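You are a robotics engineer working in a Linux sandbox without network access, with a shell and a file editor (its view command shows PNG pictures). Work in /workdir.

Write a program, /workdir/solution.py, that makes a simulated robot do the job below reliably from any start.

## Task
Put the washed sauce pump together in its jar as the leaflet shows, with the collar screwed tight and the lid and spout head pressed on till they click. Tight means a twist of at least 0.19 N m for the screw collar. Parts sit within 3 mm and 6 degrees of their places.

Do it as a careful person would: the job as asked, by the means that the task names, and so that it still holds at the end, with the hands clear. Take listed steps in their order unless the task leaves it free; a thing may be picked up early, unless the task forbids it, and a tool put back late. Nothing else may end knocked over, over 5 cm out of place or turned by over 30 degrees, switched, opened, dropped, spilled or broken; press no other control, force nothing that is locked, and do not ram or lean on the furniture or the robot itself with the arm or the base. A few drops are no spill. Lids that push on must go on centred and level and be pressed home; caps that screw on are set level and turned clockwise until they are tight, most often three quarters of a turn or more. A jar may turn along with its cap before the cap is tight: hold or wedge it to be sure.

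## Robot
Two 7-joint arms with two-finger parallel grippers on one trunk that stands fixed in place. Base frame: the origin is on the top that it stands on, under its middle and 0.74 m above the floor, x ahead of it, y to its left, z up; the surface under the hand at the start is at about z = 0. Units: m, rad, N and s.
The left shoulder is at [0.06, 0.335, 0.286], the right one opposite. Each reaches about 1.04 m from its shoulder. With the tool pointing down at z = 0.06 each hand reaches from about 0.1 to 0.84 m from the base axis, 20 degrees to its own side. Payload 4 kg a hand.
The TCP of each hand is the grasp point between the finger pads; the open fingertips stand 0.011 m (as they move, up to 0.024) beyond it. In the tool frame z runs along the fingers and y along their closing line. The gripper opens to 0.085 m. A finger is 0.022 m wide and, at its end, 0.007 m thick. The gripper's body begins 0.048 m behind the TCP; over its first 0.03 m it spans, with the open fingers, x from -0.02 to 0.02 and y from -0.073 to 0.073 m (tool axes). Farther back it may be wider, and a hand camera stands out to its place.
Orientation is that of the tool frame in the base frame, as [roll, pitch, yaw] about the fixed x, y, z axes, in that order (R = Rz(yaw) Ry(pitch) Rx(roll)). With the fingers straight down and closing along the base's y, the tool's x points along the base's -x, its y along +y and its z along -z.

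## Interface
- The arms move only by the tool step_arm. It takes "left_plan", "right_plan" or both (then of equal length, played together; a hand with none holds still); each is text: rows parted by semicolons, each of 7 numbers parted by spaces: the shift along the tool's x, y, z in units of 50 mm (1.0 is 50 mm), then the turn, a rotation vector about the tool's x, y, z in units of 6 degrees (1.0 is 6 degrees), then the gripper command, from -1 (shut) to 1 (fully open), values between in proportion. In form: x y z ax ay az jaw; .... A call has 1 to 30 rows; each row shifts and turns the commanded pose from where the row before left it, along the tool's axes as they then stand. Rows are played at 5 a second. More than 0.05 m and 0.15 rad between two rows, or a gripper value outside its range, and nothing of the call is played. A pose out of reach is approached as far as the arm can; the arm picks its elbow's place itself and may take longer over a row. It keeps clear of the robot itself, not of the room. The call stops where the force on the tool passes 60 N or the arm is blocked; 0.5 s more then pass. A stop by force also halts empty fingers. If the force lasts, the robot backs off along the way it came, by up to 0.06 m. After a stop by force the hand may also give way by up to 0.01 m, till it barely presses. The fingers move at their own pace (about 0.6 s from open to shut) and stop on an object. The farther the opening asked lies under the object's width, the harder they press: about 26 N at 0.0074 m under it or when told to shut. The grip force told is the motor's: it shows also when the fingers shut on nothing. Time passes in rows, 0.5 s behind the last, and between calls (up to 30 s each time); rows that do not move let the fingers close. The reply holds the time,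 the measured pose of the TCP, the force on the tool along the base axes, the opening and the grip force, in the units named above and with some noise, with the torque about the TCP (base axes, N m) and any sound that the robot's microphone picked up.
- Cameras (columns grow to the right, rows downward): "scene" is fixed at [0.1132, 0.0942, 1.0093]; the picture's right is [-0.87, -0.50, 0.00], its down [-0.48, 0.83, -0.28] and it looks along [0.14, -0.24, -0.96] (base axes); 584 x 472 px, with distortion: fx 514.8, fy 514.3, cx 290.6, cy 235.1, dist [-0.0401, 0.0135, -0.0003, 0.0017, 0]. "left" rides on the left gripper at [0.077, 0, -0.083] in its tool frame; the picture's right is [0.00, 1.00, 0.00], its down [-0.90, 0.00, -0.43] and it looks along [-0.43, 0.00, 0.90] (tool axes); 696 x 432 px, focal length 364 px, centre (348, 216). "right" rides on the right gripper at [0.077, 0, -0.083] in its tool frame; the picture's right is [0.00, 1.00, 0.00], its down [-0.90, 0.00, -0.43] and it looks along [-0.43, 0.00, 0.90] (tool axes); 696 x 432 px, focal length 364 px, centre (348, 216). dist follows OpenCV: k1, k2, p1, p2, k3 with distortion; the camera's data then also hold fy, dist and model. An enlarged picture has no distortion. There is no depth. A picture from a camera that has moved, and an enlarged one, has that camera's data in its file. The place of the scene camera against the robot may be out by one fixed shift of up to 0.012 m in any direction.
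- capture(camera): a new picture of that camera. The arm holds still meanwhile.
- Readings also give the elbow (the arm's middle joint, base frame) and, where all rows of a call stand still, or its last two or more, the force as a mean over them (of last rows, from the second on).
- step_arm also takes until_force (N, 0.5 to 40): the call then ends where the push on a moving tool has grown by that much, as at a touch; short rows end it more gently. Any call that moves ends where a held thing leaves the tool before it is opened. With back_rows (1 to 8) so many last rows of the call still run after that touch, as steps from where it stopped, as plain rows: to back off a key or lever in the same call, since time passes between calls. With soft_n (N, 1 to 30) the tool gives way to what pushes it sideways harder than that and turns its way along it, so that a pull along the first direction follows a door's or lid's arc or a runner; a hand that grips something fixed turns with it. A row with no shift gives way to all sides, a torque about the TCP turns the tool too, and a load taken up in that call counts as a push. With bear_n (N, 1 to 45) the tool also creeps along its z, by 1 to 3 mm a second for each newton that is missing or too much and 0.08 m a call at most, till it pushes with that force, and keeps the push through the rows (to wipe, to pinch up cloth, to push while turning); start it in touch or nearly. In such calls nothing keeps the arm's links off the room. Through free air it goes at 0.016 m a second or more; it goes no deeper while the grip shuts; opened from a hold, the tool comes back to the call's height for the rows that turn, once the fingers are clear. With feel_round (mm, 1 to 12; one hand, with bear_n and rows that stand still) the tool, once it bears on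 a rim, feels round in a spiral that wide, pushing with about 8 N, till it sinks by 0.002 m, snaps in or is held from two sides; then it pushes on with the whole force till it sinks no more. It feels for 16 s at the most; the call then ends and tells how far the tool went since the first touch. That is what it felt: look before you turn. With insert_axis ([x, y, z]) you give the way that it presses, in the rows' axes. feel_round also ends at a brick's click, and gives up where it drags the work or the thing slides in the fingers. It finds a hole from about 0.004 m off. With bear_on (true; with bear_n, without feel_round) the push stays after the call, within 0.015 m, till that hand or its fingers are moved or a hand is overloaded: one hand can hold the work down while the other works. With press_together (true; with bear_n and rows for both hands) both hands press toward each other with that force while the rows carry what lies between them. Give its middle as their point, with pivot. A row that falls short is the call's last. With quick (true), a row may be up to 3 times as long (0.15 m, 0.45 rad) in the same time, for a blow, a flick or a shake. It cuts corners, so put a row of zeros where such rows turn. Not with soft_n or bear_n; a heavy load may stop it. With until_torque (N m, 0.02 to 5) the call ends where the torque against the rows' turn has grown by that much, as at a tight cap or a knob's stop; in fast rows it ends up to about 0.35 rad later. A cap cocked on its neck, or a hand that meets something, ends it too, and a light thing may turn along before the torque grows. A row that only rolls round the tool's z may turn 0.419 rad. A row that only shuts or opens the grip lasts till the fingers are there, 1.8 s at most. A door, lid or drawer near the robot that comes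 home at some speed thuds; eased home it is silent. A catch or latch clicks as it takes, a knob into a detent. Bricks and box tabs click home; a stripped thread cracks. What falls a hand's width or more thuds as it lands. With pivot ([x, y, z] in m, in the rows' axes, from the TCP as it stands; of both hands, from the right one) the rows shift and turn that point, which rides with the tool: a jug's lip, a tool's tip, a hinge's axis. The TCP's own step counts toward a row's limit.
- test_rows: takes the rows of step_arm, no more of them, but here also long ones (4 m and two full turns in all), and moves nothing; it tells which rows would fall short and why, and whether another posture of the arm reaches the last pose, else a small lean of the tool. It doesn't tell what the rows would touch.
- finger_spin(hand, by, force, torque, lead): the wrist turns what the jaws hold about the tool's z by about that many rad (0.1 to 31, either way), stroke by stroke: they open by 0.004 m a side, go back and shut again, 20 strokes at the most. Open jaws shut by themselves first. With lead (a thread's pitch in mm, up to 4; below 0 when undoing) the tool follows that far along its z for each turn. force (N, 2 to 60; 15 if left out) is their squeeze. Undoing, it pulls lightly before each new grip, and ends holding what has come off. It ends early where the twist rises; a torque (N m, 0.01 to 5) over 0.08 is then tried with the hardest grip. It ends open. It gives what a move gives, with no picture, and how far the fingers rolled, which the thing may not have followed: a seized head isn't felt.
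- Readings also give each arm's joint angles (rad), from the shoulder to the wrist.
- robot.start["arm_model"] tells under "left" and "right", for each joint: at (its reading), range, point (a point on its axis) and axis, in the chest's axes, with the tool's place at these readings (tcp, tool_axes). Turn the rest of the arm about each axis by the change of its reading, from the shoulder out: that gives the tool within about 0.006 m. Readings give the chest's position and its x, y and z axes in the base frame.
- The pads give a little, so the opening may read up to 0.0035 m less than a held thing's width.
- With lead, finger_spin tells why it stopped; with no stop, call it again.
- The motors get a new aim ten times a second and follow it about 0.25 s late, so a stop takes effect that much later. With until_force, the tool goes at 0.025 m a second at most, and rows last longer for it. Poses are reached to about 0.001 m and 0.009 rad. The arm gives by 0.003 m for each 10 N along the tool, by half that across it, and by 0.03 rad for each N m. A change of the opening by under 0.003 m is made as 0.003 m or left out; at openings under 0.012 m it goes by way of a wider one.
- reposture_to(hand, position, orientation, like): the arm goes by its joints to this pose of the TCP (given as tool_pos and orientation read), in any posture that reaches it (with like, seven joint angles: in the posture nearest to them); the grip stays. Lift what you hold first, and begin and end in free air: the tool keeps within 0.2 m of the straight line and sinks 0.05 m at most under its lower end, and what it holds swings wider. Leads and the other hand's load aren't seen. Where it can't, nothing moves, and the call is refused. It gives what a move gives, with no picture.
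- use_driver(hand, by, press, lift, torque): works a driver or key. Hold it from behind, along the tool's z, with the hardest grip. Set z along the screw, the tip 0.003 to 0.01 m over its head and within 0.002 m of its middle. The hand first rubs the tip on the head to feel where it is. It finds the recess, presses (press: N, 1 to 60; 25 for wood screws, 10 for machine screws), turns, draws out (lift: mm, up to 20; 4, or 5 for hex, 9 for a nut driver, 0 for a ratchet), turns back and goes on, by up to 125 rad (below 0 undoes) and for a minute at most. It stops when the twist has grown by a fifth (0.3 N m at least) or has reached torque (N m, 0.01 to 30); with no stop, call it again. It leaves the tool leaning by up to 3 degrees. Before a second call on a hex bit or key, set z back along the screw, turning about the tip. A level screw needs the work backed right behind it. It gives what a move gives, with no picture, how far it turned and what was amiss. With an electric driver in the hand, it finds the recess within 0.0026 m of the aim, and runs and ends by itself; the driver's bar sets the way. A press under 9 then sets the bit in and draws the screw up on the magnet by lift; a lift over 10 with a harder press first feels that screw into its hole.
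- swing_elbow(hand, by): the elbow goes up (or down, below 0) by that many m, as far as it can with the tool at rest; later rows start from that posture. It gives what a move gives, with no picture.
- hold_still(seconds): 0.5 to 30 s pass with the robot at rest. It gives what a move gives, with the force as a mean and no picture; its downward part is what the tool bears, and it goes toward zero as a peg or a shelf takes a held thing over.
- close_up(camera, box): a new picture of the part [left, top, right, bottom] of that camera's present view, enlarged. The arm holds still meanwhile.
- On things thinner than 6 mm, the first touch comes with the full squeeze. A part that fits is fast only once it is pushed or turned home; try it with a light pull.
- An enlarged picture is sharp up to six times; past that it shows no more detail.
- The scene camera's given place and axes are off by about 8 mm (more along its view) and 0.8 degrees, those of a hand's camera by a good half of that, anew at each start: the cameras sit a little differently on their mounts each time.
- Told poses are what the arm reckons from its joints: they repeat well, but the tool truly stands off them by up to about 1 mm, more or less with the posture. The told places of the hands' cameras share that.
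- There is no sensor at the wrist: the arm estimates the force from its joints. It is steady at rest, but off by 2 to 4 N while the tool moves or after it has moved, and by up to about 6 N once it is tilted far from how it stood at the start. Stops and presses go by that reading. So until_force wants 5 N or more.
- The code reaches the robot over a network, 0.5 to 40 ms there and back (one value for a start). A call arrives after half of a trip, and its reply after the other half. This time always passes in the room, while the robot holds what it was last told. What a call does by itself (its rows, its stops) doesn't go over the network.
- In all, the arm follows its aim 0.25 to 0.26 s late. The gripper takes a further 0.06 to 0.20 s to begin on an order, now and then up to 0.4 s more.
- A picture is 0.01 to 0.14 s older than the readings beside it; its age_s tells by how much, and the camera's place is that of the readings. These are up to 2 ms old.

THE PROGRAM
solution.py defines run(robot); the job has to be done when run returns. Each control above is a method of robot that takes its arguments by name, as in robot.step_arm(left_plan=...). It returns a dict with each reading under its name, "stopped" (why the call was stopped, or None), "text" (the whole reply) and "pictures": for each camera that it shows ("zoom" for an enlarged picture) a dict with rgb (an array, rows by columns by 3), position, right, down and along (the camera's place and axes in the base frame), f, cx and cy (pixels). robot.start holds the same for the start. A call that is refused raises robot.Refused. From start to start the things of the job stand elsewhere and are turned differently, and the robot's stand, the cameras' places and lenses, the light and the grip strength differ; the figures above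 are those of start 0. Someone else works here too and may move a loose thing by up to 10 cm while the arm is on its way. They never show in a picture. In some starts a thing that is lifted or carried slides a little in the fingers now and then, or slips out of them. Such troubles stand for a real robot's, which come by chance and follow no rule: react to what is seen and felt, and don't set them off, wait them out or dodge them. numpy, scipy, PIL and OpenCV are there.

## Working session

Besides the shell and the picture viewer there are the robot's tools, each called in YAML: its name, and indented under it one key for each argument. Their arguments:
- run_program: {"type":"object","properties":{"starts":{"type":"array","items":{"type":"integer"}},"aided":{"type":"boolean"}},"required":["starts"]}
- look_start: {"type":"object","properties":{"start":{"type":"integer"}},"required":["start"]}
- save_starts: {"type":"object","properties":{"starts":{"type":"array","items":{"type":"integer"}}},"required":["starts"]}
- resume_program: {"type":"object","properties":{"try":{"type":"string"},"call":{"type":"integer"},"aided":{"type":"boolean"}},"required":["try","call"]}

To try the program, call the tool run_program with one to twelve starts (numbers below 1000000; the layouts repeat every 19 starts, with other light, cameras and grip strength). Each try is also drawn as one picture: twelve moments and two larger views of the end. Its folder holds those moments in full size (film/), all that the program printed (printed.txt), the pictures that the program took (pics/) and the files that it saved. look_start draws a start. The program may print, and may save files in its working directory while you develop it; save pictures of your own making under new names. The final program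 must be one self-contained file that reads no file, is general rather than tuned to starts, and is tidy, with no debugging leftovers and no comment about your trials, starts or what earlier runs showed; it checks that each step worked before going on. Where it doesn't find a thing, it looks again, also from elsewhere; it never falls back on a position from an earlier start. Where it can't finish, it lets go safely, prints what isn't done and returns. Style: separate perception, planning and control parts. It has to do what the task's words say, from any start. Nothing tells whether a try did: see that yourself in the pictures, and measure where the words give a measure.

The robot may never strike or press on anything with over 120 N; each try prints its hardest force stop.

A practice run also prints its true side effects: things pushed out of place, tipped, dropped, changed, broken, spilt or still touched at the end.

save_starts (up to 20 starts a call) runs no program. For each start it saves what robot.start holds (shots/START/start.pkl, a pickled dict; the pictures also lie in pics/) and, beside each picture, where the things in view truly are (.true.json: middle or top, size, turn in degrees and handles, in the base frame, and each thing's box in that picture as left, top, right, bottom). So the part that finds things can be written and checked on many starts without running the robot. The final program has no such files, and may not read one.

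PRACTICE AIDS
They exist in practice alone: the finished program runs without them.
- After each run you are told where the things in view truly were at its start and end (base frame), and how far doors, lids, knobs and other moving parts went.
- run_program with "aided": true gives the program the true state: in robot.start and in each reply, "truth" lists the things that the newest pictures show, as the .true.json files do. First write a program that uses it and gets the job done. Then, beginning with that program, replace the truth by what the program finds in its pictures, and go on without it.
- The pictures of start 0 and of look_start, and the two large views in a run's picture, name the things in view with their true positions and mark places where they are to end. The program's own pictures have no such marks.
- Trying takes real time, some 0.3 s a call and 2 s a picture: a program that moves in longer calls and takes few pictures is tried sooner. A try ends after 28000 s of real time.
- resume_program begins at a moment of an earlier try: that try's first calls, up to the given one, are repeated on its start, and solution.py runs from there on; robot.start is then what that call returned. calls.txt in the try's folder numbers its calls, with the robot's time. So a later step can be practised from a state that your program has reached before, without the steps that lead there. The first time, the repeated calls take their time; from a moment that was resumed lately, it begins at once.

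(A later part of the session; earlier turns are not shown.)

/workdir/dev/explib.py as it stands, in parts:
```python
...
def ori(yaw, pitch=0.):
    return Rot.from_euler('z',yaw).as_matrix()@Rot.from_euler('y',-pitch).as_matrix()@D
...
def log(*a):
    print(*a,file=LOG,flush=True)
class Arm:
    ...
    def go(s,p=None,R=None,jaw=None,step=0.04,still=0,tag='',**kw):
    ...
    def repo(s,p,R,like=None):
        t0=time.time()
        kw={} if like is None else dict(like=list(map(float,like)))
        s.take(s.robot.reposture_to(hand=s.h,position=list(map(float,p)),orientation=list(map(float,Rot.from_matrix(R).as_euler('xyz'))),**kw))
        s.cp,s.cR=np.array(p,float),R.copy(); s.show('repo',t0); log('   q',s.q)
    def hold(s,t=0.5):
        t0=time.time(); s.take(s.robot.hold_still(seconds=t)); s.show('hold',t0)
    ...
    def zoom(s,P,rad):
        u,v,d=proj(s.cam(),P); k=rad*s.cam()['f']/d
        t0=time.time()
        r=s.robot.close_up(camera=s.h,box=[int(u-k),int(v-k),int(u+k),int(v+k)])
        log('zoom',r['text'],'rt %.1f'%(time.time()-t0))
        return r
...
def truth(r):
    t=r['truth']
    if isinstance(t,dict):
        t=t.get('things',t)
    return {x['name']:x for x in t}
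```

```bash
cd /workdir; d=$(ls -d runs/* | tail -1); ls $d; cut -c1-700 $d/log.txt
```

```text
calls.txt
film
film.png
log.txt
pics
printed.txt
solution.py
dict_keys(['stopped', 'text', 'time', 'left_tool_pos', 'left_orientation', 'left_force', 'left_ft_torque', 'left_opening', 'left_grasp_force', 'left_joint angles', 'left_elbow', 'right_tool_pos', 'right_orientation', 'right_force', 'right_ft_torque', 'right_opening', 'right_grasp_force', 'right_joint angles', 'right_elbow', 'chest position', 'chest axes', 'truth', 'pictures', 'arm_model'])
[{'name': 'sauce jar', 'centre': [0.268, -0.021, 0.05], 'size': [0.154, 0.154, 0.1], 'yaw': -94.0, 'tilt': 0, 'foot_top_z': [0.0, 0.1]}, {'name': 'pump barrel', 'centre': [0.412, -0.33, 0.061], 'size': [0.041, 0.041, 0.122], 'yaw': -94.0, 'tilt': 0, 'foot_top_z': [0.0, 0.122]}, {'name': 'valve ball', 'centre': [0.44, 0.031, 0.009], 'size': [0.018, 0.018, 0.018], 'yaw': -136.0, 'tilt': 0, 'foot_top_z': [0.0, 0.018]}, {'name': 'pump spring', 'centre': [0.185, -0.278, 0.029], 'size': [0.024, 0.024, 0.058], 'yaw': -121.0, 'tilt': 0, 'foot_top_z': [0.0, 0.058]}, {'name': 'pump plunger', 'centre': [0.432, -0.416, 0.048], 'size': [0.025, 0.025, 0.096], 'yaw': 85.0, 'tilt': 0, 'foot_top_z': [0.0, 0.
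['Refused', 'start']
 left t 4.1 p [0.35   0.4    0.3492] err mm [ 0.   0.  -0.8] mrad [-6.  0. -2.] F [-1.6  0.7 -1.2] T [-0.21 -0.24 -0.23] w 0.0852 0.1 rt 1.2  
hold left t 5.1 p [0.3501 0.3997 0.3495] err mm [ 0.1 -0.3 -0.5] mrad [0. 0. 0.] F [-1.2  0.4 -1.1] T [-0.11 -0.21 -0.22] w 0.0852 0.2 rt 0.3  
hold left t 6.1 p [0.3501 0.3996 0.3495] err mm [ 0.1 -0.4 -0.5] mrad [0. 0. 0.] F [-1.3  0.4 -1.2] T [-0.1  -0.21 -0.22] w 0.0852 0.1 rt 0.5  
 right t 7.7 p [ 0.3996 -0.1201  0.1993] err mm [-0.4 -0.1 -0.7] mrad [-4. -2.  0.] F [-0.7  0.8  0.5] T [-0.17 -0.25  0.02] w 0.0852 0.0 rt 0.4  
hold right t 8.7 p [ 0.3998 -0.1206  0.1998] err mm [-0.2 -0.6 -0.2] mrad [-0. -0.  1.] F [-0.8  0.9  0.3] T [-0.21 -0.26  0.02] w 0.0852 0.0 rt 0.3  
hold right t 9.7 p [ 0.3998 -0.1206  0.1997] err mm [-0.2 -0.6 -0.3] mrad [-0. -0.  1.] F [-0.8  1.   0.3] T [-0.2  -0.25  0.02] w 0.0852 0.2 rt 0.3  
hold right t 12.2 p [ 0.3998 -0.1206  0.1998] err mm [-0.2 -0.6 -0.2] mrad [-0. -0.  1.] F [-0.7  1.   0.3] T [-0.2  -0.21  0.04] w 0.0852 0.0 rt 0.6  
 right t 13.0 p [ 0.4002 -0.1201  0.1994] err mm [-0.3 -0.1 -0.6] mrad [-0. -0.  1.] F [-0.3  1.2  0.8] T [-0.24 -0.18  0.07] w 0.0852 0.0 rt 0.4  
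 right t 13.7 p [ 0.4015 -0.1201  0.2   ] err mm [ 0.5 -0.1  0. ] mrad [-0. -1.  1.] F [-0.3  0.3  0.8] T [-0.12 -0.17  0.1 ] w 0.0852 0.0 rt 0.2  
 right t 14.4 p [ 0.4003 -0.12    0.1998] err mm [-0.2  0.  -0.2] mrad [-0. -0.  1.] F [-0.5  0.9  0.5] T [-0.2  -0.21  0.07] w 0.0852 0.1 rt 0.2  
 right t 15.2 p [ 0.4004 -0.12    0.1999] err mm [ 0.4  0.  -0.1] mrad [-0. -0.  1.] F [-0.5  1.   0.5] T [-0.21 -0.21  0.07] w 0.0852 0.0 rt 0.2  
 right t 15.9 p [ 0.4003 -0.12    0.1999] err mm [ 0.3 -0.5 -0.1] mrad [-0. -0.  1.] F [-0.4  1.   0.5] T [-0.2  -0.18  0.07] w 0.0852 0.1 rt 0.2  
 right t 16.6 p [ 0.4005 -0.119   0.1999] err mm [ 0.5  0.  -0.1] mrad [-0. -0.  1.] F [-0.5  0.8 -0.2] T [-0.17 -0.24  0.09] w 0.0852 0.1 rt 0.2  
 right t 17.4 p [ 0.4004 -0.119   0.1998] err mm [ 0.4  0.5 -0.2] mrad [-0. -0.  1.] F [-0.5  0.8 -0.1] T [-0.17 -0.23  0.1 ] w 0.0852 0.1 rt 0.2  
 right t 18.1 p [ 0.3993 -0.1201  0.1999] err mm [-0.7 -0.1 -0.1] mrad [-0. -0.  1.] F [-1.1  1.   0.5] T [-0.15 -0.27  0.14] w 0.0852 0.1 rt 0.4  
 right t 18.9 p [ 0.3994 -0.12    0.2   ] err mm [-0.6  0.   0. ] mrad [-0. -0.  1.] F [-1.2  1.   0.5] T [-0.14 -0.3   0.15] w 0.0852 0.1 rt 0.2  
 right t 19.6 p [ 0.3994 -0.1201  0.1999] err mm [-0.6 -0.1 -0.1] mrad [-0. -0.  1.] F [-1.1  1.   0.6] T [-0.15 -0.28  0.13] w 0.0852 0.1 rt 0.2  
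0.37316060066223145 dict_keys(['stopped', 'text', 'taken', 'truth', 'pictures']) taken [{'name': 'sauce jar', 'centre': [0.268, -0.021, 0.05], 'size': [0.154, 0.154, 0.1], 'yaw': -94.0, 'tilt': 0, 'foot_top_z': [0.0, 0.1]}, {'name': 'pump barrel', 'centre': [0.412, -0.33, 0.061], 'size': [0.041, 0.041, 0.122], 'yaw': -94.0, 'tilt': 0, 'foot_top_z': [0.0, 0.122]}, {'name': 'valve ball', 'centre': [0.44, 0.031, 0.009], 'size': [0.018, 0.018, 0.018], 'yaw': -136.0, 'tilt': 0, 'foot_top_z': [0.0, 0.018]}, {'name': 'pump spring', 'centre': [0.185, -0.278, 0.029], 'size': [0.024, 0.024, 0.058], 'yaw': -121.0, 'tilt': 0, 'foot_top_z': [0.0, 0.058]}, {'name': 'pump plunger', 'centre': [0.432, -0.416
zoom 4.97 times; it has an f, cx and cy of its own rt 0.4
dict_keys(['stopped', 'text', '4.97 times; it has an f, cx and cy of its own', 'truth', 'pictures']) [{'name': 'sauce jar', 'centre': [0.268, -0.021, 0.05], 'size': [0.154, 0.154, 0.1], 'yaw': -94.0, 'tilt': 0, 'foot_top_z': [0.0, 0.1]}, {'name': 'pump barrel', 'centre': [0.412, -0.33, 0.061], 'size': [0.041, 0.041, 0.122], 'yaw': -94.0, 'tilt': 0, 'foot_top_z': [0.0, 0.122]}, {'name': 'valve ball', 'centre': [0.44, 0.031, 0.009], 'size': [0.018, 0.018, 0.018], 'yaw': -136.0, 'tilt': 0, 'foot_top_z': [0.0, 0.018]}, {'name': 'pump spring', 'centre': [0.185, -0.278, 0.029], 'size': [0.024, 0.024, 0.058], 'yaw': -121.0, 'tilt': 0, 'foot_top_z': [0.0, 0.058]}, {'name': 'pump plunger', 'centre': 
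{'stopped': None, 'text': 'right hand would fall short: row 6, 7, 8, 9 (row 6: joint 4 at its end (1 is at the shoulder); short by 0.005 m and 0.0 rad; no clear posture reaches the last pose from here; it does with the tool turned by [-0.367, 0.367, 0.0] rad about the base axes)', 'right hand would fall short': 'row 6, 7, 8, 9 (row 6: joint 4 at its end (1 is at the shoulder); short by 0.005 m and 0.0 rad; no clear posture reaches the last pose from here; it does with the tool turned by [-0.367, 0.367, 0.0] rad about the base axes)', 'truth': [{'name': 'sauce jar', 'centre': [0.268, -0.021, 0.05], 'size': [0.154, 0.154, 0.1], 'yaw': -94.0, 'tilt': 0, 'foot_top_z': [0.0, 0.1]}, {'name': 'pump
{'stopped': None, 'text': 'every row is in reach', 'every row is in reach': '', 'truth': [{'name': 'sauce jar', 'centre': [0.268, -0.021, 0.05], 'size': [0.154, 0.154, 0.1], 'yaw': -94.0, 'tilt': 0, 'foot_top_z': [0.0, 0.1]}, {'name': 'pump barrel', 'centre': [0.412, -0.33, 0.061], 'size': [0.041, 0.041, 0.122], 'yaw': -94.0, 'tilt': 0, 'foot_top_z': [0.0, 0.122]}, {'name': 'valve ball', 'centre': [0.44, 0.031, 0.009], 'size': [0.018, 0.018, 0.018], 'yaw': -136.0, 'tilt': 0, 'foot_top_z': [0.0, 0.018]}, {'name': 'pump spring', 'centre': [0.185, -0.278, 0.029], 'size': [0.024, 0.024, 0.058], 'yaw': -121.0, 'tilt': 0, 'foot_top_z': [0.0, 0.058]}, {'name': 'pump plunger', 'centre': [0.432, -0.4
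{'stopped': None, 'text': 'every row is in reach', 'every row is in reach': '', 'truth': [{'name': 'sauce jar', 'centre': [0.268, -0.021, 0.05], 'size': [0.154, 0.154, 0.1], 'yaw': -94.0, 'tilt': 0, 'foot_top_z': [0.0, 0.1]}, {'name': 'pump barrel', 'centre': [0.412, -0.33, 0.061], 'size': [0.041, 0.041, 0.122], 'yaw': -94.0, 'tilt': 0, 'foot_top_z': [0.0, 0.122]}, {'name': 'valve ball', 'centre': [0.44, 0.031, 0.009], 'size': [0.018, 0.018, 0.018], 'yaw': -136.0, 'tilt': 0, 'foot_top_z': [0.0, 0.018]}, {'name': 'pump spring', 'centre': [0.185, -0.278, 0.029], 'size': [0.024, 0.024, 0.058], 'yaw': -121.0, 'tilt': 0, 'foot_top_z': [0.0, 0.058]}, {'name': 'pump plunger', 'centre': [0.432, -0.4
 right t 22.1 p [ 0.4    -0.12    0.1598] err mm [ 0.   0.  -0.2] mrad [ 4.  1. -2.] F [-1.7 -1.4  1.5] T [ 0.22 -0.3  -0.09] w 0.0852 0.1 rt 0.6  
  q [-0.23   0.784 -1.29   1.864  0.827  1.166  2.581] [0.343, -0.4072, 0.588]
zoom 4.32 times; it has an f, cx and cy of its own rt 0.4
 right t 24.5 p [ 0.4002 -0.1204  0.1598] err mm [ 0.2 -0.4 -0.2] mrad [-2.  2. -1.] F [-0.6 -0.1  0.8] T [ 0.12 -0.21 -0.1 ] w 0.0852 0.0 rt 0.7  
  q [-0.229  1.204 -1.761  1.861  1.164  1.639  3.06 ] [0.4379, -0.431, 0.442]
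zoom 4.28 times; it has an f, cx and cy of its own rt 0.5
 right t 25.6 p [ 0.3985 -0.1197  0.16  ] err mm [-1.5  0.3  0. ] mrad [   4.   -2. -630.] F [ 0.  -1.9  1.6] T [ 0.19 -0.05 -0.06] w 0.0852 0.0 rt 0.4  ['right hand out of reach, approached as far as the arm can: row 2 (row 2: joint 6, 7 at its end (1 is at the shoulder); short by 0.001 m and 0.052 rad)']
  q [-0.096  1.504 -2.1    1.871  1.333  2.049  3.061] [0.4761, -0.385, 0.319]
zoom 4.19 times; it has an f, cx and cy of its own rt 0.4
 right t 26.4 p [ 0.3974 -0.1195  0.1602] err mm [-2.6  0.5  0.2] mrad [    3.    -6. -1329.] F [ 0.2 -2.   1. ] T [ 0.24  0.01 -0.06] w 0.0852 0.1 rt 0.2  ['right hand out of reach, approached as far as the arm can: row 1 (row 1: joint 6, 7 at its end (1 is at the shoulder); short by 0.001 m and 0.105 rad)']
  q [-0.094  1.503 -2.098  1.874  1.332  2.049  3.056] [0.476, -0.3839, 0.32]
zoom 4.19 times; it has an f, cx and cy of its own rt 0.3
 right t 30.0 p [ 0.3976 -0.1196  0.1597] err mm [-2.4  0.4 -0.3] mrad [    7.    -4. -1325.] F [-0.2  0.3  0.5] T [ 0.   -0.17  0.02] w 0.0852 0.1 rt 1.0  
  q [-0.246  1.126 -1.686  1.874  1.121  1.539  1.669] [0.4229, -0.4342, 0.4729]
zoom 4.32 times; it has an f, cx and cy of its own rt 0.5
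 right t 33.3 p [ 0.3976 -0.1198  0.16  ] err mm [-2.4  0.2  0. ] mrad [    4.    -8. -1328.] F [0.1 1.6 1.8] T [-0.3  -0.03 -0.03] w 0.0852 0.1 rt 1.0  
  q [-0.25   0.88  -1.419  1.871  0.932  1.267  0.347] [0.368, -0.42, 0.5589]
zoom 4.08 times; it has an f, cx and cy of its own rt 0.4
 right t 35.7 p [ 0.3981 -0.1195  0.1594] err mm [-1.9  0.5 -0.6] mrad [    1.    -6. -1328.] F [-0.9 -0.5  0.4] T [-0.02 -0.15 -0.04] w 0.0852 0.0 rt 0.7  
  q [-0.211  0.75  -1.248  1.869  0.799  1.136 -0.323] [0.3342, -0.399, 0.5971]
zoom 3.89 times; it has an f, cx and cy of its own rt 0.5
 right t 38.1 p [ 0.3981 -0.1193  0.1598] err mm [-1.9  0.7 -0.2] mrad [    1.    -3. -1326.] F [-1.6 -0.1  0.6] T [-0.01 -0.22 -0.05] w 0.0852 0.1 rt 0.7  
  q [-0.14   0.632 -1.054  1.871  0.649  1.026 -0.974] [0.3001, -0.3718, 0.6289]
zoom 3.89 times; it has an f, cx and cy of its own rt 0.4
repo right t 43.6 p [ 0.3002 -0.1001  0.3003] err mm [ 0.2 -0.1  0.3] mrad [-2. -3.  3.] F [-0.3 -1.7  2.3] T [ 0.39 -0.04  0.02] w 0.0852 0.0 rt 1.6  
   q [-1.29  -0.565 -1.391  1.777 -0.555  1.489 -2.66 ]
hold right t 44.7 p [ 0.3001 -0.1001  0.3004] err mm [ 0.1 -0.1  0.4] mrad [-2. -3.  3.] F [-0.4 -1.7  2.5] T [ 0.4  -0.06 -0.01] w 0.0852 0.1 rt 0.5  
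 right t 45.4 p [ 0.3002 -0.1001  0.3014] err mm [ 0.2 -0.1  0.4] mrad [-2. -3.  3.] F [-1.7 -1.3  1.2] T [ 0.36 -0.26  0.01] w 0.0852 0.1 rt 0.2  
hold right t 46.4 p [ 0.3001 -0.1001  0.3013] err mm [ 0.1 -0.1  0.3] mrad [-2. -3.  3.] F [-1.8 -1.3  1.1] T [ 0.35 -0.24  0.01] w 0.0852 0.1 rt 0.3  
 right t 48.2 p [ 0.3001 -0.1001  0.3013] err mm [ 0.1 -0.1  0.3] mrad [-2. -3.  3.] F [-1.6 -1.4  1.2] T [ 0.36 -0.23  0.  ] w 0.0423 0.0 rt 0.5  
 right t 50.3 p [ 0.3001 -0.1002  0.3013] err mm [ 0.1 -0.2  0.3] mrad [-2. -3.  3.] F [-1.6 -1.3  1.2] T [ 0.37 -0.24  0.01] w 0.0 17.7 rt 0.7  
```

```bash
cd /workdir; cat > dev/mont.py <<'EOF'
import sys,glob,cv2,numpy as np
# mont.py out cols scale crop files...
out,cols,scale,crop=sys.argv[1],int(sys.argv[2]),float(sys.argv[3]),int(sys.argv[4])
ims=[]
for f in sys.argv[5:]:
    im=cv2.imread(f)
    if crop: im=im[:,crop:-crop]
    im=cv2.resize(im,None,fx=scale,fy=scale,interpolation=cv2.INTER_AREA)
    cv2.putText(im,f.split('/')[-1][:-4],(3,12),0,0.45,(0,255,255),1)
    ims.append(im)
H=max(i.shape[0] for i in ims);W=max(i.shape[1] for i in ims)
ims=[cv2.copyMakeBorder(i,0,H-i.shape[0],0,W-i.shape[1],0) for i in ims]
while len(ims)%cols: ims.append(np.zeros_like(ims[0]))
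cv2.imwrite(out,np.vstack([np.hstack(ims[i:i+cols]) for i in range(0,len(ims),cols)]))
EOF
ls runs/004_start3/pics | grep png | tr '\n' ' '; python3 dev/mont.py v/a.png 2 1 0 $(ls runs/004_start3/pics/*zoom.png | sed -n '1p;5p') $(ls runs/004_start3/pics/*right.png | tail -2)
```

```text
000_left.png 000_right.png 000_scene.png 021_right.png 022_zoom.png 027_zoom.png 030_zoom.png 032_zoom.png 034_zoom.png 037_zoom.png 039_zoom.png 042_zoom.png 044_zoom.png 051_right.png 054_right.png 055_scene.png 
```

View /workdir/v/a.png

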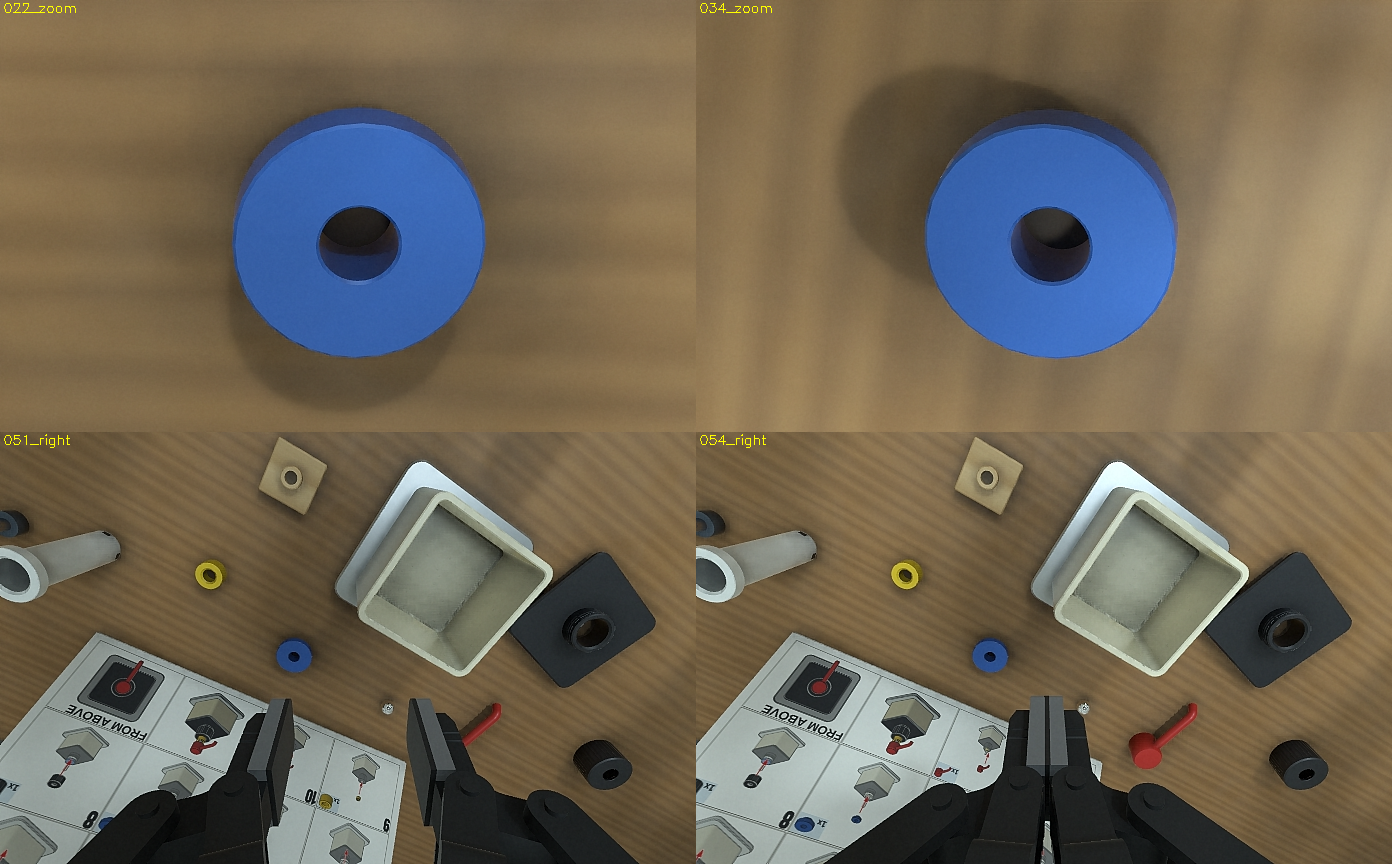

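```bash
cd /workdir; cat > dev/kin0.py <<'EOF'
import pickle, numpy as np
from scipy.spatial.transform import Rotation as Rot
np.set_printoptions(precision=4, suppress=True, linewidth=200)
for s in range(19):
    d=pickle.load(open(f'shots/{s}/start.pkl','rb'))
    print(s,d['left_tool_pos'],d['left_orientation'],d['left_joint angles'],d['right_tool_pos'],d['right_orientation'],d['right_joint angles'],[d['pictures'][c]['f'] for c in('left','right','scene')],d['pictures']['left']['rgb'].shape, d['chest position'][2])
for s in (0,7):
  d=pickle.load(open(f'shots/{s}/start.pkl','rb'))
  for h in ('left','right'):
    m=d['arm_model'][h]
    R=np.eye(3);t=np.zeros(3)
    for i in range(7):
        a=np.array(m['axis'][i]);p=np.array(m['point'][i]); a/=np.linalg.norm(a)
        print(h,i,R@p+t+d['chest position'],R@a)
        Ri=Rot.from_rotvec(a*(0-m['at'][i])).as_matrix()
        t=t+R@(p-Ri@p);R=R@Ri
    print(R@m['tcp']+t+d['chest position'],(R@np.array(m['tool_axes']).T).T.ravel())
EOF
python3 dev/kin0.py
```

```text
0 [0.4375, 0.1439, 0.3305] [3.142, 0.0, 3.141] [-0.054, 0.349, -0.731, 1.45, 0.234, 1.429, 2.463] [0.4042, -0.219, 0.3514] [-3.141, 0.002, 3.14] [-0.641, 0.344, -1.302, 1.562, 0.332, 1.489, 2.468] [363.7, 363.7, 514.8] (432, 696, 3) 0.2859
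1 [0.3682, 0.0797, 0.3399] [3.14, 0.0, -3.142] [0.389, 0.23, -0.375, 1.508, 0.086, 1.421, 2.374] [0.4833, -0.2486, 0.2999] [3.142, 0.002, -3.141] [-0.545, 0.579, -1.237, 1.491, 0.548, 1.457, 2.44] [363.7, 363.7, 590.5] (432, 696, 3) 0.2859
2 [0.364, 0.0941, 0.3539] [3.141, 0.0, 3.14] [0.398, 0.19, -0.321, 1.506, 0.061, 1.454, 2.423] [0.4536, -0.2985, 0.2845] [-3.14, 0.0, -3.141] [-0.791, 0.691, -1.532, 1.639, 0.695, 1.494, 2.347] [363.7, 363.7, 605.9] (432, 696, 3) 0.2858
3 [0.3655, 0.0884, 0.349] [3.141, 0.0, 3.141] [0.377, 0.206, -0.363, 1.506, 0.073, 1.443, 2.4] [0.4682, -0.2762, 0.2818] [-3.142, 0.0, -3.142] [-0.667, 0.583, -1.299, 1.593, 0.569, 1.403, 2.452] [363.7, 363.7, 605.9] (432, 696, 3) 0.2858
4 [0.4249, 0.1759, 0.3308] [-3.141, 0.0, -3.141] [-0.031, 0.253, -0.557, 1.531, 0.134, 1.396, 2.608] [0.4839, -0.2482, 0.2812] [3.141, 0.002, 3.14] [-0.532, 0.579, -1.194, 1.532, 0.545, 1.398, 2.44] [363.7, 363.7, 521.4] (432, 696, 3) 0.2857
5 [0.4339, 0.1517, 0.3082] [3.14, 0.003, 3.138] [0.143, 0.288, -0.403, 1.539, 0.119, 1.335, 2.585] [0.4925, -0.2305, 0.3189] [3.141, 0.0, 3.14] [-0.454, 0.567, -1.176, 1.4, 0.52, 1.511, 2.447] [363.7, 363.7, 455.8] (432, 696, 3) 0.2859
6 [0.4587, 0.2913, 0.3551] [-3.14, 0.002, -3.142] [-0.682, 0.415, -1.175, 1.442, 0.38, 1.532, 2.667] [0.4229, -0.1803, 0.3574] [3.14, 0.0, -3.141] [-0.323, 0.321, -0.988, 1.461, 0.267, 1.501, 2.48] [363.7, 363.7, 537.8] (432, 696, 3) 0.2858
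7 [0.4595, 0.0105, 0.3716] [-3.142, 0.0, 3.142] [0.654, 0.49, -0.035, 1.004, 0.016, 1.648, 2.459] [0.459, -0.5431, 0.2803] [3.142, 0.0, -3.142] [-0.063, 0.401, 0.634, 1.508, -0.241, 1.312, -2.419] [363.7, 363.7, 499.3] (432, 696, 3) 0.2861
8 [0.4598, -0.0016, 0.3726] [-3.142, 0.0, 3.14] [0.489, 0.546, -0.421, 0.953, 0.215, 1.679, 2.313] [0.5264, -0.4895, 0.2861] [3.141, 0.0, 3.141] [0.195, 0.557, 0.913, 1.354, -0.436, 1.436, -2.442] [363.7, 363.7, 485.0] (432, 696, 3) 0.2858
9 [0.4549, 0.0706, 0.3731] [3.142, 0.002, -3.14] [0.389, 0.407, -0.316, 1.155, 0.124, 1.597, 2.461] [0.4368, -0.3225, 0.3144] [3.138, -0.004, -3.138] [-0.908, 0.656, -1.611, 1.614, 0.651, 1.56, 2.423] [363.7, 363.7, 503.2] (432, 696, 3) 0.2857
10 [0.4511, 0.0878, 0.2752] [3.142, 0.0, -3.142] [0.204, 0.443, -0.532, 1.461, 0.229, 1.3, 2.388] [0.3679, -0.2764, 0.3397] [-3.142, 0.001, -3.141] [2.021, -0.525, 1.255, 1.773, 0.497, 1.548, 2.318] [363.7, 363.7, 445.2] (432, 696, 3) 0.2858
11 [0.407, 0.214, 0.2931] [-3.142, 0.0, -3.14] [-0.634, 0.525, -1.452, 1.702, 0.529, 1.4, 2.241] [0.5018, -0.208, 0.281] [-3.142, 0.0, -3.141] [-0.29, 0.532, -0.913, 1.445, 0.422, 1.37, 2.501] [363.7, 363.7, 506.4] (432, 696, 3) 0.2856
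12 [0.4982, 0.2187, 0.2904] [3.142, 0.0, 3.141] [-0.433, 0.635, -1.216, 1.442, 0.593, 1.47, 2.367] [0.4296, -0.1641, 0.3193] [-3.141, 0.002, 3.14] [-0.148, 0.325, -0.782, 1.529, 0.23, 1.382, 2.491] [363.7, 363.7, 547.8] (432, 696, 3) 0.2858
13 [0.4679, 0.2768, 0.3012] [3.141, 0.0, -3.141] [-0.644, 0.51, -1.213, 1.552, 0.482, 1.415, 2.541] [0.4521, -0.0826, 0.3266] [-3.14, 0.0, 3.14] [0.307, 0.401, -0.394, 1.323, 0.152, 1.447, 2.449] [363.7, 363.7, 567.6] (432, 696, 3) 0.2857
14 [0.4539, 0.072, 0.3716] [-3.142, 0.0, -3.142] [0.387, 0.401, -0.314, 1.166, 0.12, 1.592, 2.468] [0.4448, -0.3128, 0.3002] [3.14, 0.0, 3.138] [-0.857, 0.674, -1.578, 1.628, 0.674, 1.529, 2.384] [363.7, 363.7, 522.2] (432, 696, 3) 0.2858
15 [0.3656, 0.0907, 0.3327] [3.142, 0.0, 3.14] [0.419, 0.204, -0.302, 1.557, 0.063, 1.389, 2.416] [0.5518, -0.3939, 0.2698] [3.141, 0.0, -3.142] [0.382, 0.572, 0.887, 1.379, -0.44, 1.396, -2.639] [363.7, 363.7, 605.9] (432, 696, 3) 0.2859
16 [0.4457, 0.1128, 0.3132] [-3.14, 0.0, 3.14] [0.03, 0.414, -0.73, 1.426, 0.274, 1.405, 2.382] [0.3797, -0.259, 0.3651] [3.141, 0.0, 3.141] [2.107, -0.489, 1.312, 1.663, 0.471, 1.607, 2.335] [363.7, 363.7, 275.6] (432, 696, 3) 0.2858
17 [0.4829, 0.4141, 0.3023] [3.141, 0.0, -3.141] [0.241, 0.33, 0.616, 1.525, -0.194, 1.347, -2.749] [0.3743, -0.0381, 0.2885] [3.142, 0.0, -3.141] [0.656, 0.312, -0.122, 1.546, 0.038, 1.285, 2.358] [363.7, 363.7, 605.9] (432, 696, 3) 0.2857
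18 [0.5428, -0.0221, 0.2985] [-3.142, 0.0, -3.142] [0.552, 0.75, -0.204, 0.791, 0.14, 1.611, 2.445] [0.5127, -0.5328, 0.265] [3.141, 0.0, 3.141] [-0.005, 0.531, 0.698, 1.386, -0.34, 1.346, -2.431] [363.7, 363.7, 541.3] (432, 696, 3) 0.286
left 0 [0.0601 0.33   0.1576] [ 0.  0. -1.]
left 1 [0.0601 0.3354 0.2859] [-0.  1.  0.]
left 2 [0.0601 0.3417 0.4963] [0.0001 0.     1.    ]
left 3 [0.06   0.3354 0.7066] [-0.  1. -0.]
left 4 [0.06   0.329  0.9151] [ 0. -0.  1.]
left 5 [0.06   0.3289 1.021 ] [-0.0001  1.      0.0001]
left 6 [0.06   0.3287 1.1884] [ 0.0001 -0.      1.    ]
[0.06   0.3287 1.3305] [-1.     -0.0001  0.0001  0.0001 -1.     -0.      0.0001 -0.      1.    ]
right 0 [ 0.0601 -0.33    0.1576] [0. 0. 1.]
right 1 [ 0.0601 -0.3354  0.2859] [-0.  1.  0.]
right 2 [ 0.0601 -0.3418  0.4963] [ 0.0001 -0.0001 -1.    ]
right 3 [ 0.0601 -0.3353  0.7067] [ 0.      1.     -0.0001]
right 4 [ 0.06   -0.329   0.9151] [ 0.0002 -0.     -1.    ]
right 5 [ 0.06   -0.3288  1.021 ] [-0.      1.     -0.0001]
right 6 [ 0.06   -0.3286  1.1884] [ 0.0001 -0.0001 -1.    ]
[ 0.0599 -0.3286  1.3305] [-1.      0.     -0.0001 -0.     -1.      0.0001 -0.0001  0.0001  1.    ]
left 0 [0.0599 0.3301 0.1578] [ 0.  0. -1.]
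left 1 [0.0599 0.3355 0.2861] [0. 1. 0.]
left 2 [0.0599 0.3419 0.4965] [-0.  0.  1.]
left 3 [0.0598 0.3354 0.7069] [-0.  1. -0.]
left 4 [0.0598 0.3291 0.9153] [-0.  0.  1.]
left 5 [0.0598 0.3289 1.0212] [0. 1. 0.]
left 6 [0.0598 0.3288 1.1887] [-0.0001  0.      1.    ]
[0.0597 0.3288 1.3307] [-1.      0.0001 -0.0001 -0.0001 -1.      0.     -0.0001  0.      1.    ]
right 0 [ 0.0599 -0.3299  0.1578] [0. 0. 1.]
right 1 [ 0.0599 -0.3353  0.2861] [-0.0001  1.      0.    ]
right 2 [ 0.0599 -0.3417  0.4965] [ 0. -0. -1.]
right 3 [ 0.0599 -0.3353  0.7069] [0. 1. 0.]
right 4 [ 0.0598 -0.3289  0.9152] [ 0.0001  0.     -1.    ]
right 5 [ 0.0599 -0.3287  1.0211] [ 0.  1. -0.]
right 6 [ 0.0598 -0.3285  1.1886] [ 0.0001  0.0001 -1.    ]
[ 0.0598 -0.3285  1.3306] [-1.      0.     -0.0001 -0.     -1.     -0.0001 -0.0001 -0.0001  1.    ]
```

```bash
cd /workdir; cat >> dev/explib.py <<'EOF'
SG={'left':np.array([-1,1,1,1,1,1,1]),'right':np.array([1,1,-1,1,-1,1,-1])}
def ik(h,p,R):
    S=np.array([0.06,0.3354*(1 if h=='left' else -1),0.2859]); L1,L2=0.4207,0.3144
    d=np.array(p)-0.3095*R[:,2]-S; n=np.linalg.norm(d); phi=np.arctan2(d[1],d[0])
    q4=np.arccos(np.clip((n*n-L1*L1-L2*L2)/(2*L1*L2),-1,1))
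    q2=np.arctan2(np.hypot(d[0],d[1]),d[2])-np.arctan2(L2*np.sin(q4),L1+L2*np.cos(q4))
    M=Rot.from_euler('ZY',[phi,q2+q4]).as_matrix().T@R@np.diag([-1,-1,1])
    a,b,c=Rot.from_matrix(M).as_euler('ZYZ')
    if abs(a)>np.pi/2: a,b,c=a-np.sign(a)*np.pi,-b,c-np.sign(c)*np.pi
    return np.array([phi,q2,0,q4,a,b,c])*SG[h]
def tip(w): return 0.011+np.sqrt(0.05715**2-(w/2-0.0054)**2)-0.0435
def jaw(w): return 2*w/0.085-1
def R2(A,p,R): A.repo(p,R,ik(A.h,p,R))
def PARK(A): R2(A,[0.33,0.42*(1 if A.h=='left' else -1),0.36],ori(np.pi/2*(1 if A.h=='right' else -1)))
# width, height of the fingertips over the table
GR={'pump barrel':(0.041,0.104),'valve ball':(0.018,0.002),'pump spring':(0.024,0.043),'pump plunger':(0.012,0.078),'guide bush':(0.04,0.005),'portion ring':(0.027,0.003),'jar lid':(0.045,0.018),'screw collar':(0.056,0.012),'spout head':(0.038,0.012)}
EOF
cat > dev/e2.py <<'EOF'
def run(robot):
    T=truth(robot.start)
    L,R=Arm(robot,'left'),Arm(robot,'right')
    PARK(L);PARK(R)
    for n,yaw in [('pump barrel',np.pi/2),('pump plunger',np.pi),('guide bush',np.pi/2),('portion ring',np.pi/2),('valve ball',np.pi/2),('pump spring',np.pi),('screw collar',-np.pi/2),('spout head',None),('jar lid',np.pi)]:
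        c=np.array(T[n]['centre']); w,zt=GR[n]
        log('=====',n)
        if yaw is None: yaw=np.radians(T[n]['yaw'])+np.pi/2
        H,V=(R,L) if (c[1]<0 or n=='jar lid') else (L,R)
        sg=1 if H is R else -1
        if n=='jar lid':
            R2(V,[0.45,0.55,0.45],ori(-np.pi/2)); yaw=np.pi/2
        z=zt+tip(w)
        R2(H,[c[0],c[1],0.3],ori(yaw))
        H.go([c[0],c[1],z+0.06],jaw=jaw(min(0.085,w+0.025)),still=1)
        H.zoom(c,0.75*max(T[n]['size']))
        H.go([c[0],c[1],z],step=0.02,still=2)
        H.go(jaw=-1,still=4)
        H.go([c[0],c[1],0.3]); H.hold()
        robot.capture(camera=H.h)
        P=np.array([0.38,-0.03*sg,0.36])
        R2(H,P,ori(sg*np.pi/2))
        mid=P+[0,0,c[2]-z]
        Rv=ori(-sg*np.pi/2,1.125)
        R2(V,mid+[0,sg*0.25,0]-Rv@[0.077,0,-0.083],Rv); V.hold()
        rad=0.62*max(T[n]['size'])
        if n in('valve ball','pump barrel'): robot.capture(camera=V.h)
        V.zoom(mid,rad)
        H.go(R=ori(sg*np.pi/2+sg*1.5)); H.hold()
        if n in('valve ball','pump barrel'): robot.capture(camera=V.h)
        V.zoom(mid,rad)
        H.go(R=ori(sg*np.pi/2))
        Rt=ori(sg*np.pi/2,0.9)
        H.go(mid-Rt[:,2]*(z-c[2]),Rt); H.hold()
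        V.zoom(mid,rad)
        H.go(P,ori(sg*np.pi/2))
        if n=='jar lid': break
        PARK(V)
        R2(H,[c[0],c[1],0.3],ori(yaw))
        H.go([c[0],c[1],z+0.02]); H.go([c[0],c[1],z+0.0005],step=0.01,still=2)
        H.go(jaw=jaw(min(0.085,w+0.02)),still=3)
        H.go([c[0],c[1],0.3])
        PARK(H)
EOF
cat dev/explib.py dev/e2.py > solution.py
```

```text
(no output)
```

run_program:
  starts: [12]
  aided: true

```text
start 12: the program ran to its end; ended at 436 s after 243 calls; force stops 0; side effects: pump lid is still touched; picture: runs/005_start12/film.png
truly, at the start (base frame, m): sauce jar middle [0.457, 0.086, 0.05], turned -3.0 degrees; pump barrel middle [0.385, -0.377, 0.061], turned 55.0 degrees; valve ball middle [0.448, -0.327, 0.009], turned 109.0 degrees; pump spring middle [0.319, 0.141, 0.029], turned -136.0 degrees; pump plunger middle [0.293, -0.173, 0.048], turned 34.0 degrees; guide bush middle [0.383, -0.134, 0.009], turned -9.0 degrees; portion ring middle [0.474, -0.116, 0.008], turned -107.0 degrees; jar lid middle [0.232, 0.274, 0.017], turned -3.0 degrees; screw collar middle [0.307, 0.388, 0.018], turned -167.0 degrees; spout head middle [0.397, 0.241, 0.016], turned -141.0 degrees; leaflet middle [0.665, 0.047, 0.133], turned -88.0 degrees; ball rest middle [0.309, -0.085, 0.01], turned -90.0 degrees
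truly, at the end (base frame, m): sauce jar middle [0.457, 0.086, 0.05], turned -3.0 degrees; pump barrel middle [0.386, -0.377, 0.061], turned 55.0 degrees; valve ball middle [0.448, -0.327, 0.009], turned 109.0 degrees; pump spring middle [0.318, 0.141, 0.029], turned -136.0 degrees; pump plunger middle [0.293, -0.173, 0.048], turned 34.0 degrees; guide bush middle [0.382, -0.134, 0.009], turned -8.0 degrees; portion ring middle [0.474, -0.116, 0.008], turned -108.0 degrees; jar lid middle [0.38, -0.03, 0.338], turned -3.0 degrees; screw collar middle [0.307, 0.388, 0.018], turned -167.0 degrees; spout head middle [0.397, 0.241, 0.016], turned -141.0 degrees; ball rest middle [0.309, -0.085, 0.01], turned -90.0 degrees; leaflet middle [0.665, 0.047, 0.133], turned -88.0 degrees
```

```bash
cd /workdir; d=$(ls -d runs/* | tail -1); ls $d/pics | grep png | tr '\n' ' '; grep -A12 ===== $d/log.txt | grep -E "=====|hold|\[.[a-z]" | cut -c1-260
```

```text
000_left.png 000_right.png 000_scene.png 007_zoom.png 013_right.png 018_left.png 019_zoom.png 023_left.png 024_zoom.png 029_zoom.png 043_zoom.png 049_right.png 054_zoom.png 058_zoom.png 063_zoom.png 078_zoom.png 084_right.png 089_zoom.png 092_zoom.png 097_zoom.png 110_zoom.png 116_right.png 120_zoom.png 124_zoom.png 128_zoom.png 141_zoom.png 146_right.png 151_left.png 152_zoom.png 155_left.png 156_zoom.png 161_zoom.png 173_zoom.png 179_left.png 183_zoom.png 187_zoom.png 191_zoom.png 203_zoom.png 209_left.png 213_zoom.png 216_zoom.png 221_zoom.png 233_zoom.png 238_left.png 243_zoom.png 246_zoom.png 250_zoom.png 263_zoom.png 269_right.png 273_zoom.png 276_zoom.png 281_zoom.png ===== pump barrel
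hold right t 31.1 p [ 0.3845 -0.3767  0.3002] err mm [-0.5  0.3  0.2] mrad [ 2. -0.  4.] F [-1.4 -1.3 -1.9] T [ 0.09 -0.11 -0.1 ] w 0.0412 29.8 rt 0.4  
===== pump plunger
hold right t 75.8 p [ 0.2928 -0.173   0.3001] err mm [-0.2  0.   0.1] mrad [ 2. -0.  0.] F [0.6 0.1 2. ] T [-0.12  0.08 -0.32] w 0.012 29.8 rt 0.5  
===== guide bush
hold right t 128.6 p [ 0.3826 -0.1344  0.3003] err mm [-0.4 -0.4  0.3] mrad [-0.  1.  2.] F [ 0.1 -2.4  1.3] T [ 0.32  0.   -0.16] w 0.0409 29.7 rt 0.7  
===== portion ring
hold right t 173.8 p [ 0.4739 -0.1158  0.3001] err mm [-0.1  0.2  0.1] mrad [-0.  2.  2.] F [ 0.2 -0.9  2.4] T [ 0.1  -0.05 -0.19] w 0.0279 29.7 rt 0.5  
===== valve ball
hold right t 217.5 p [ 0.4477 -0.3273  0.3005] err mm [-0.3 -0.3  0.5] mrad [ 0.  2. -2.] F [-1.2 -1.4  0.7] T [ 0.14 -0.17 -0.2 ] w 0.0177 29.6 rt 0.3  
===== pump spring
hold left t 263.3 p [0.319  0.141  0.3001] err mm [0.  0.  0.1] mrad [-2.  0.  0.] F [1.7 0.  0.9] T [ 0.04  0.42 -0.28] w 0.0249 29.8 rt 0.3  
===== screw collar
hold left t 315.5 p [0.3066 0.3877 0.2998] err mm [-0.4 -0.3 -0.2] mrad [-0. -2. -2.] F [ 2.3 -1.4  1.3] T [ 0.28  0.26 -0.02] w 0.058 29.4 rt 0.3  
===== spout head
hold left t 364.2 p [0.3968 0.2411 0.3003] err mm [-0.2  0.1  0.3] mrad [ 5. -0. -3.] F [1.3 0.4 0.9] T [0.12 0.28 0.09] w 0.0108 29.6 rt 0.4  
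===== jar lid
hold right t 416.2 p [0.2318 0.2735 0.2997] err mm [-0.2 -0.5 -0.3] mrad [ 0.  1. -0.] F [ 1.1 -2.5  1. ] T [ 0.47  0.18 -0.13] w 0.0441 30.2 rt 0.3  
```

```bash
cd /workdir; p=runs/005_start12/pics; python3 dev/mont.py v/a.png 4 1 120 $p/{019,029,054,063,089,097,120,128,183,191,213,221}_zoom.png;  python3 dev/mont.py v/b.png 3 1 0 $p/{243,246,250,273,281}_zoom.png $p/018_left.png $p/155_left.png $p/{152,156}_zoom.png
```

```text
(no output)
```

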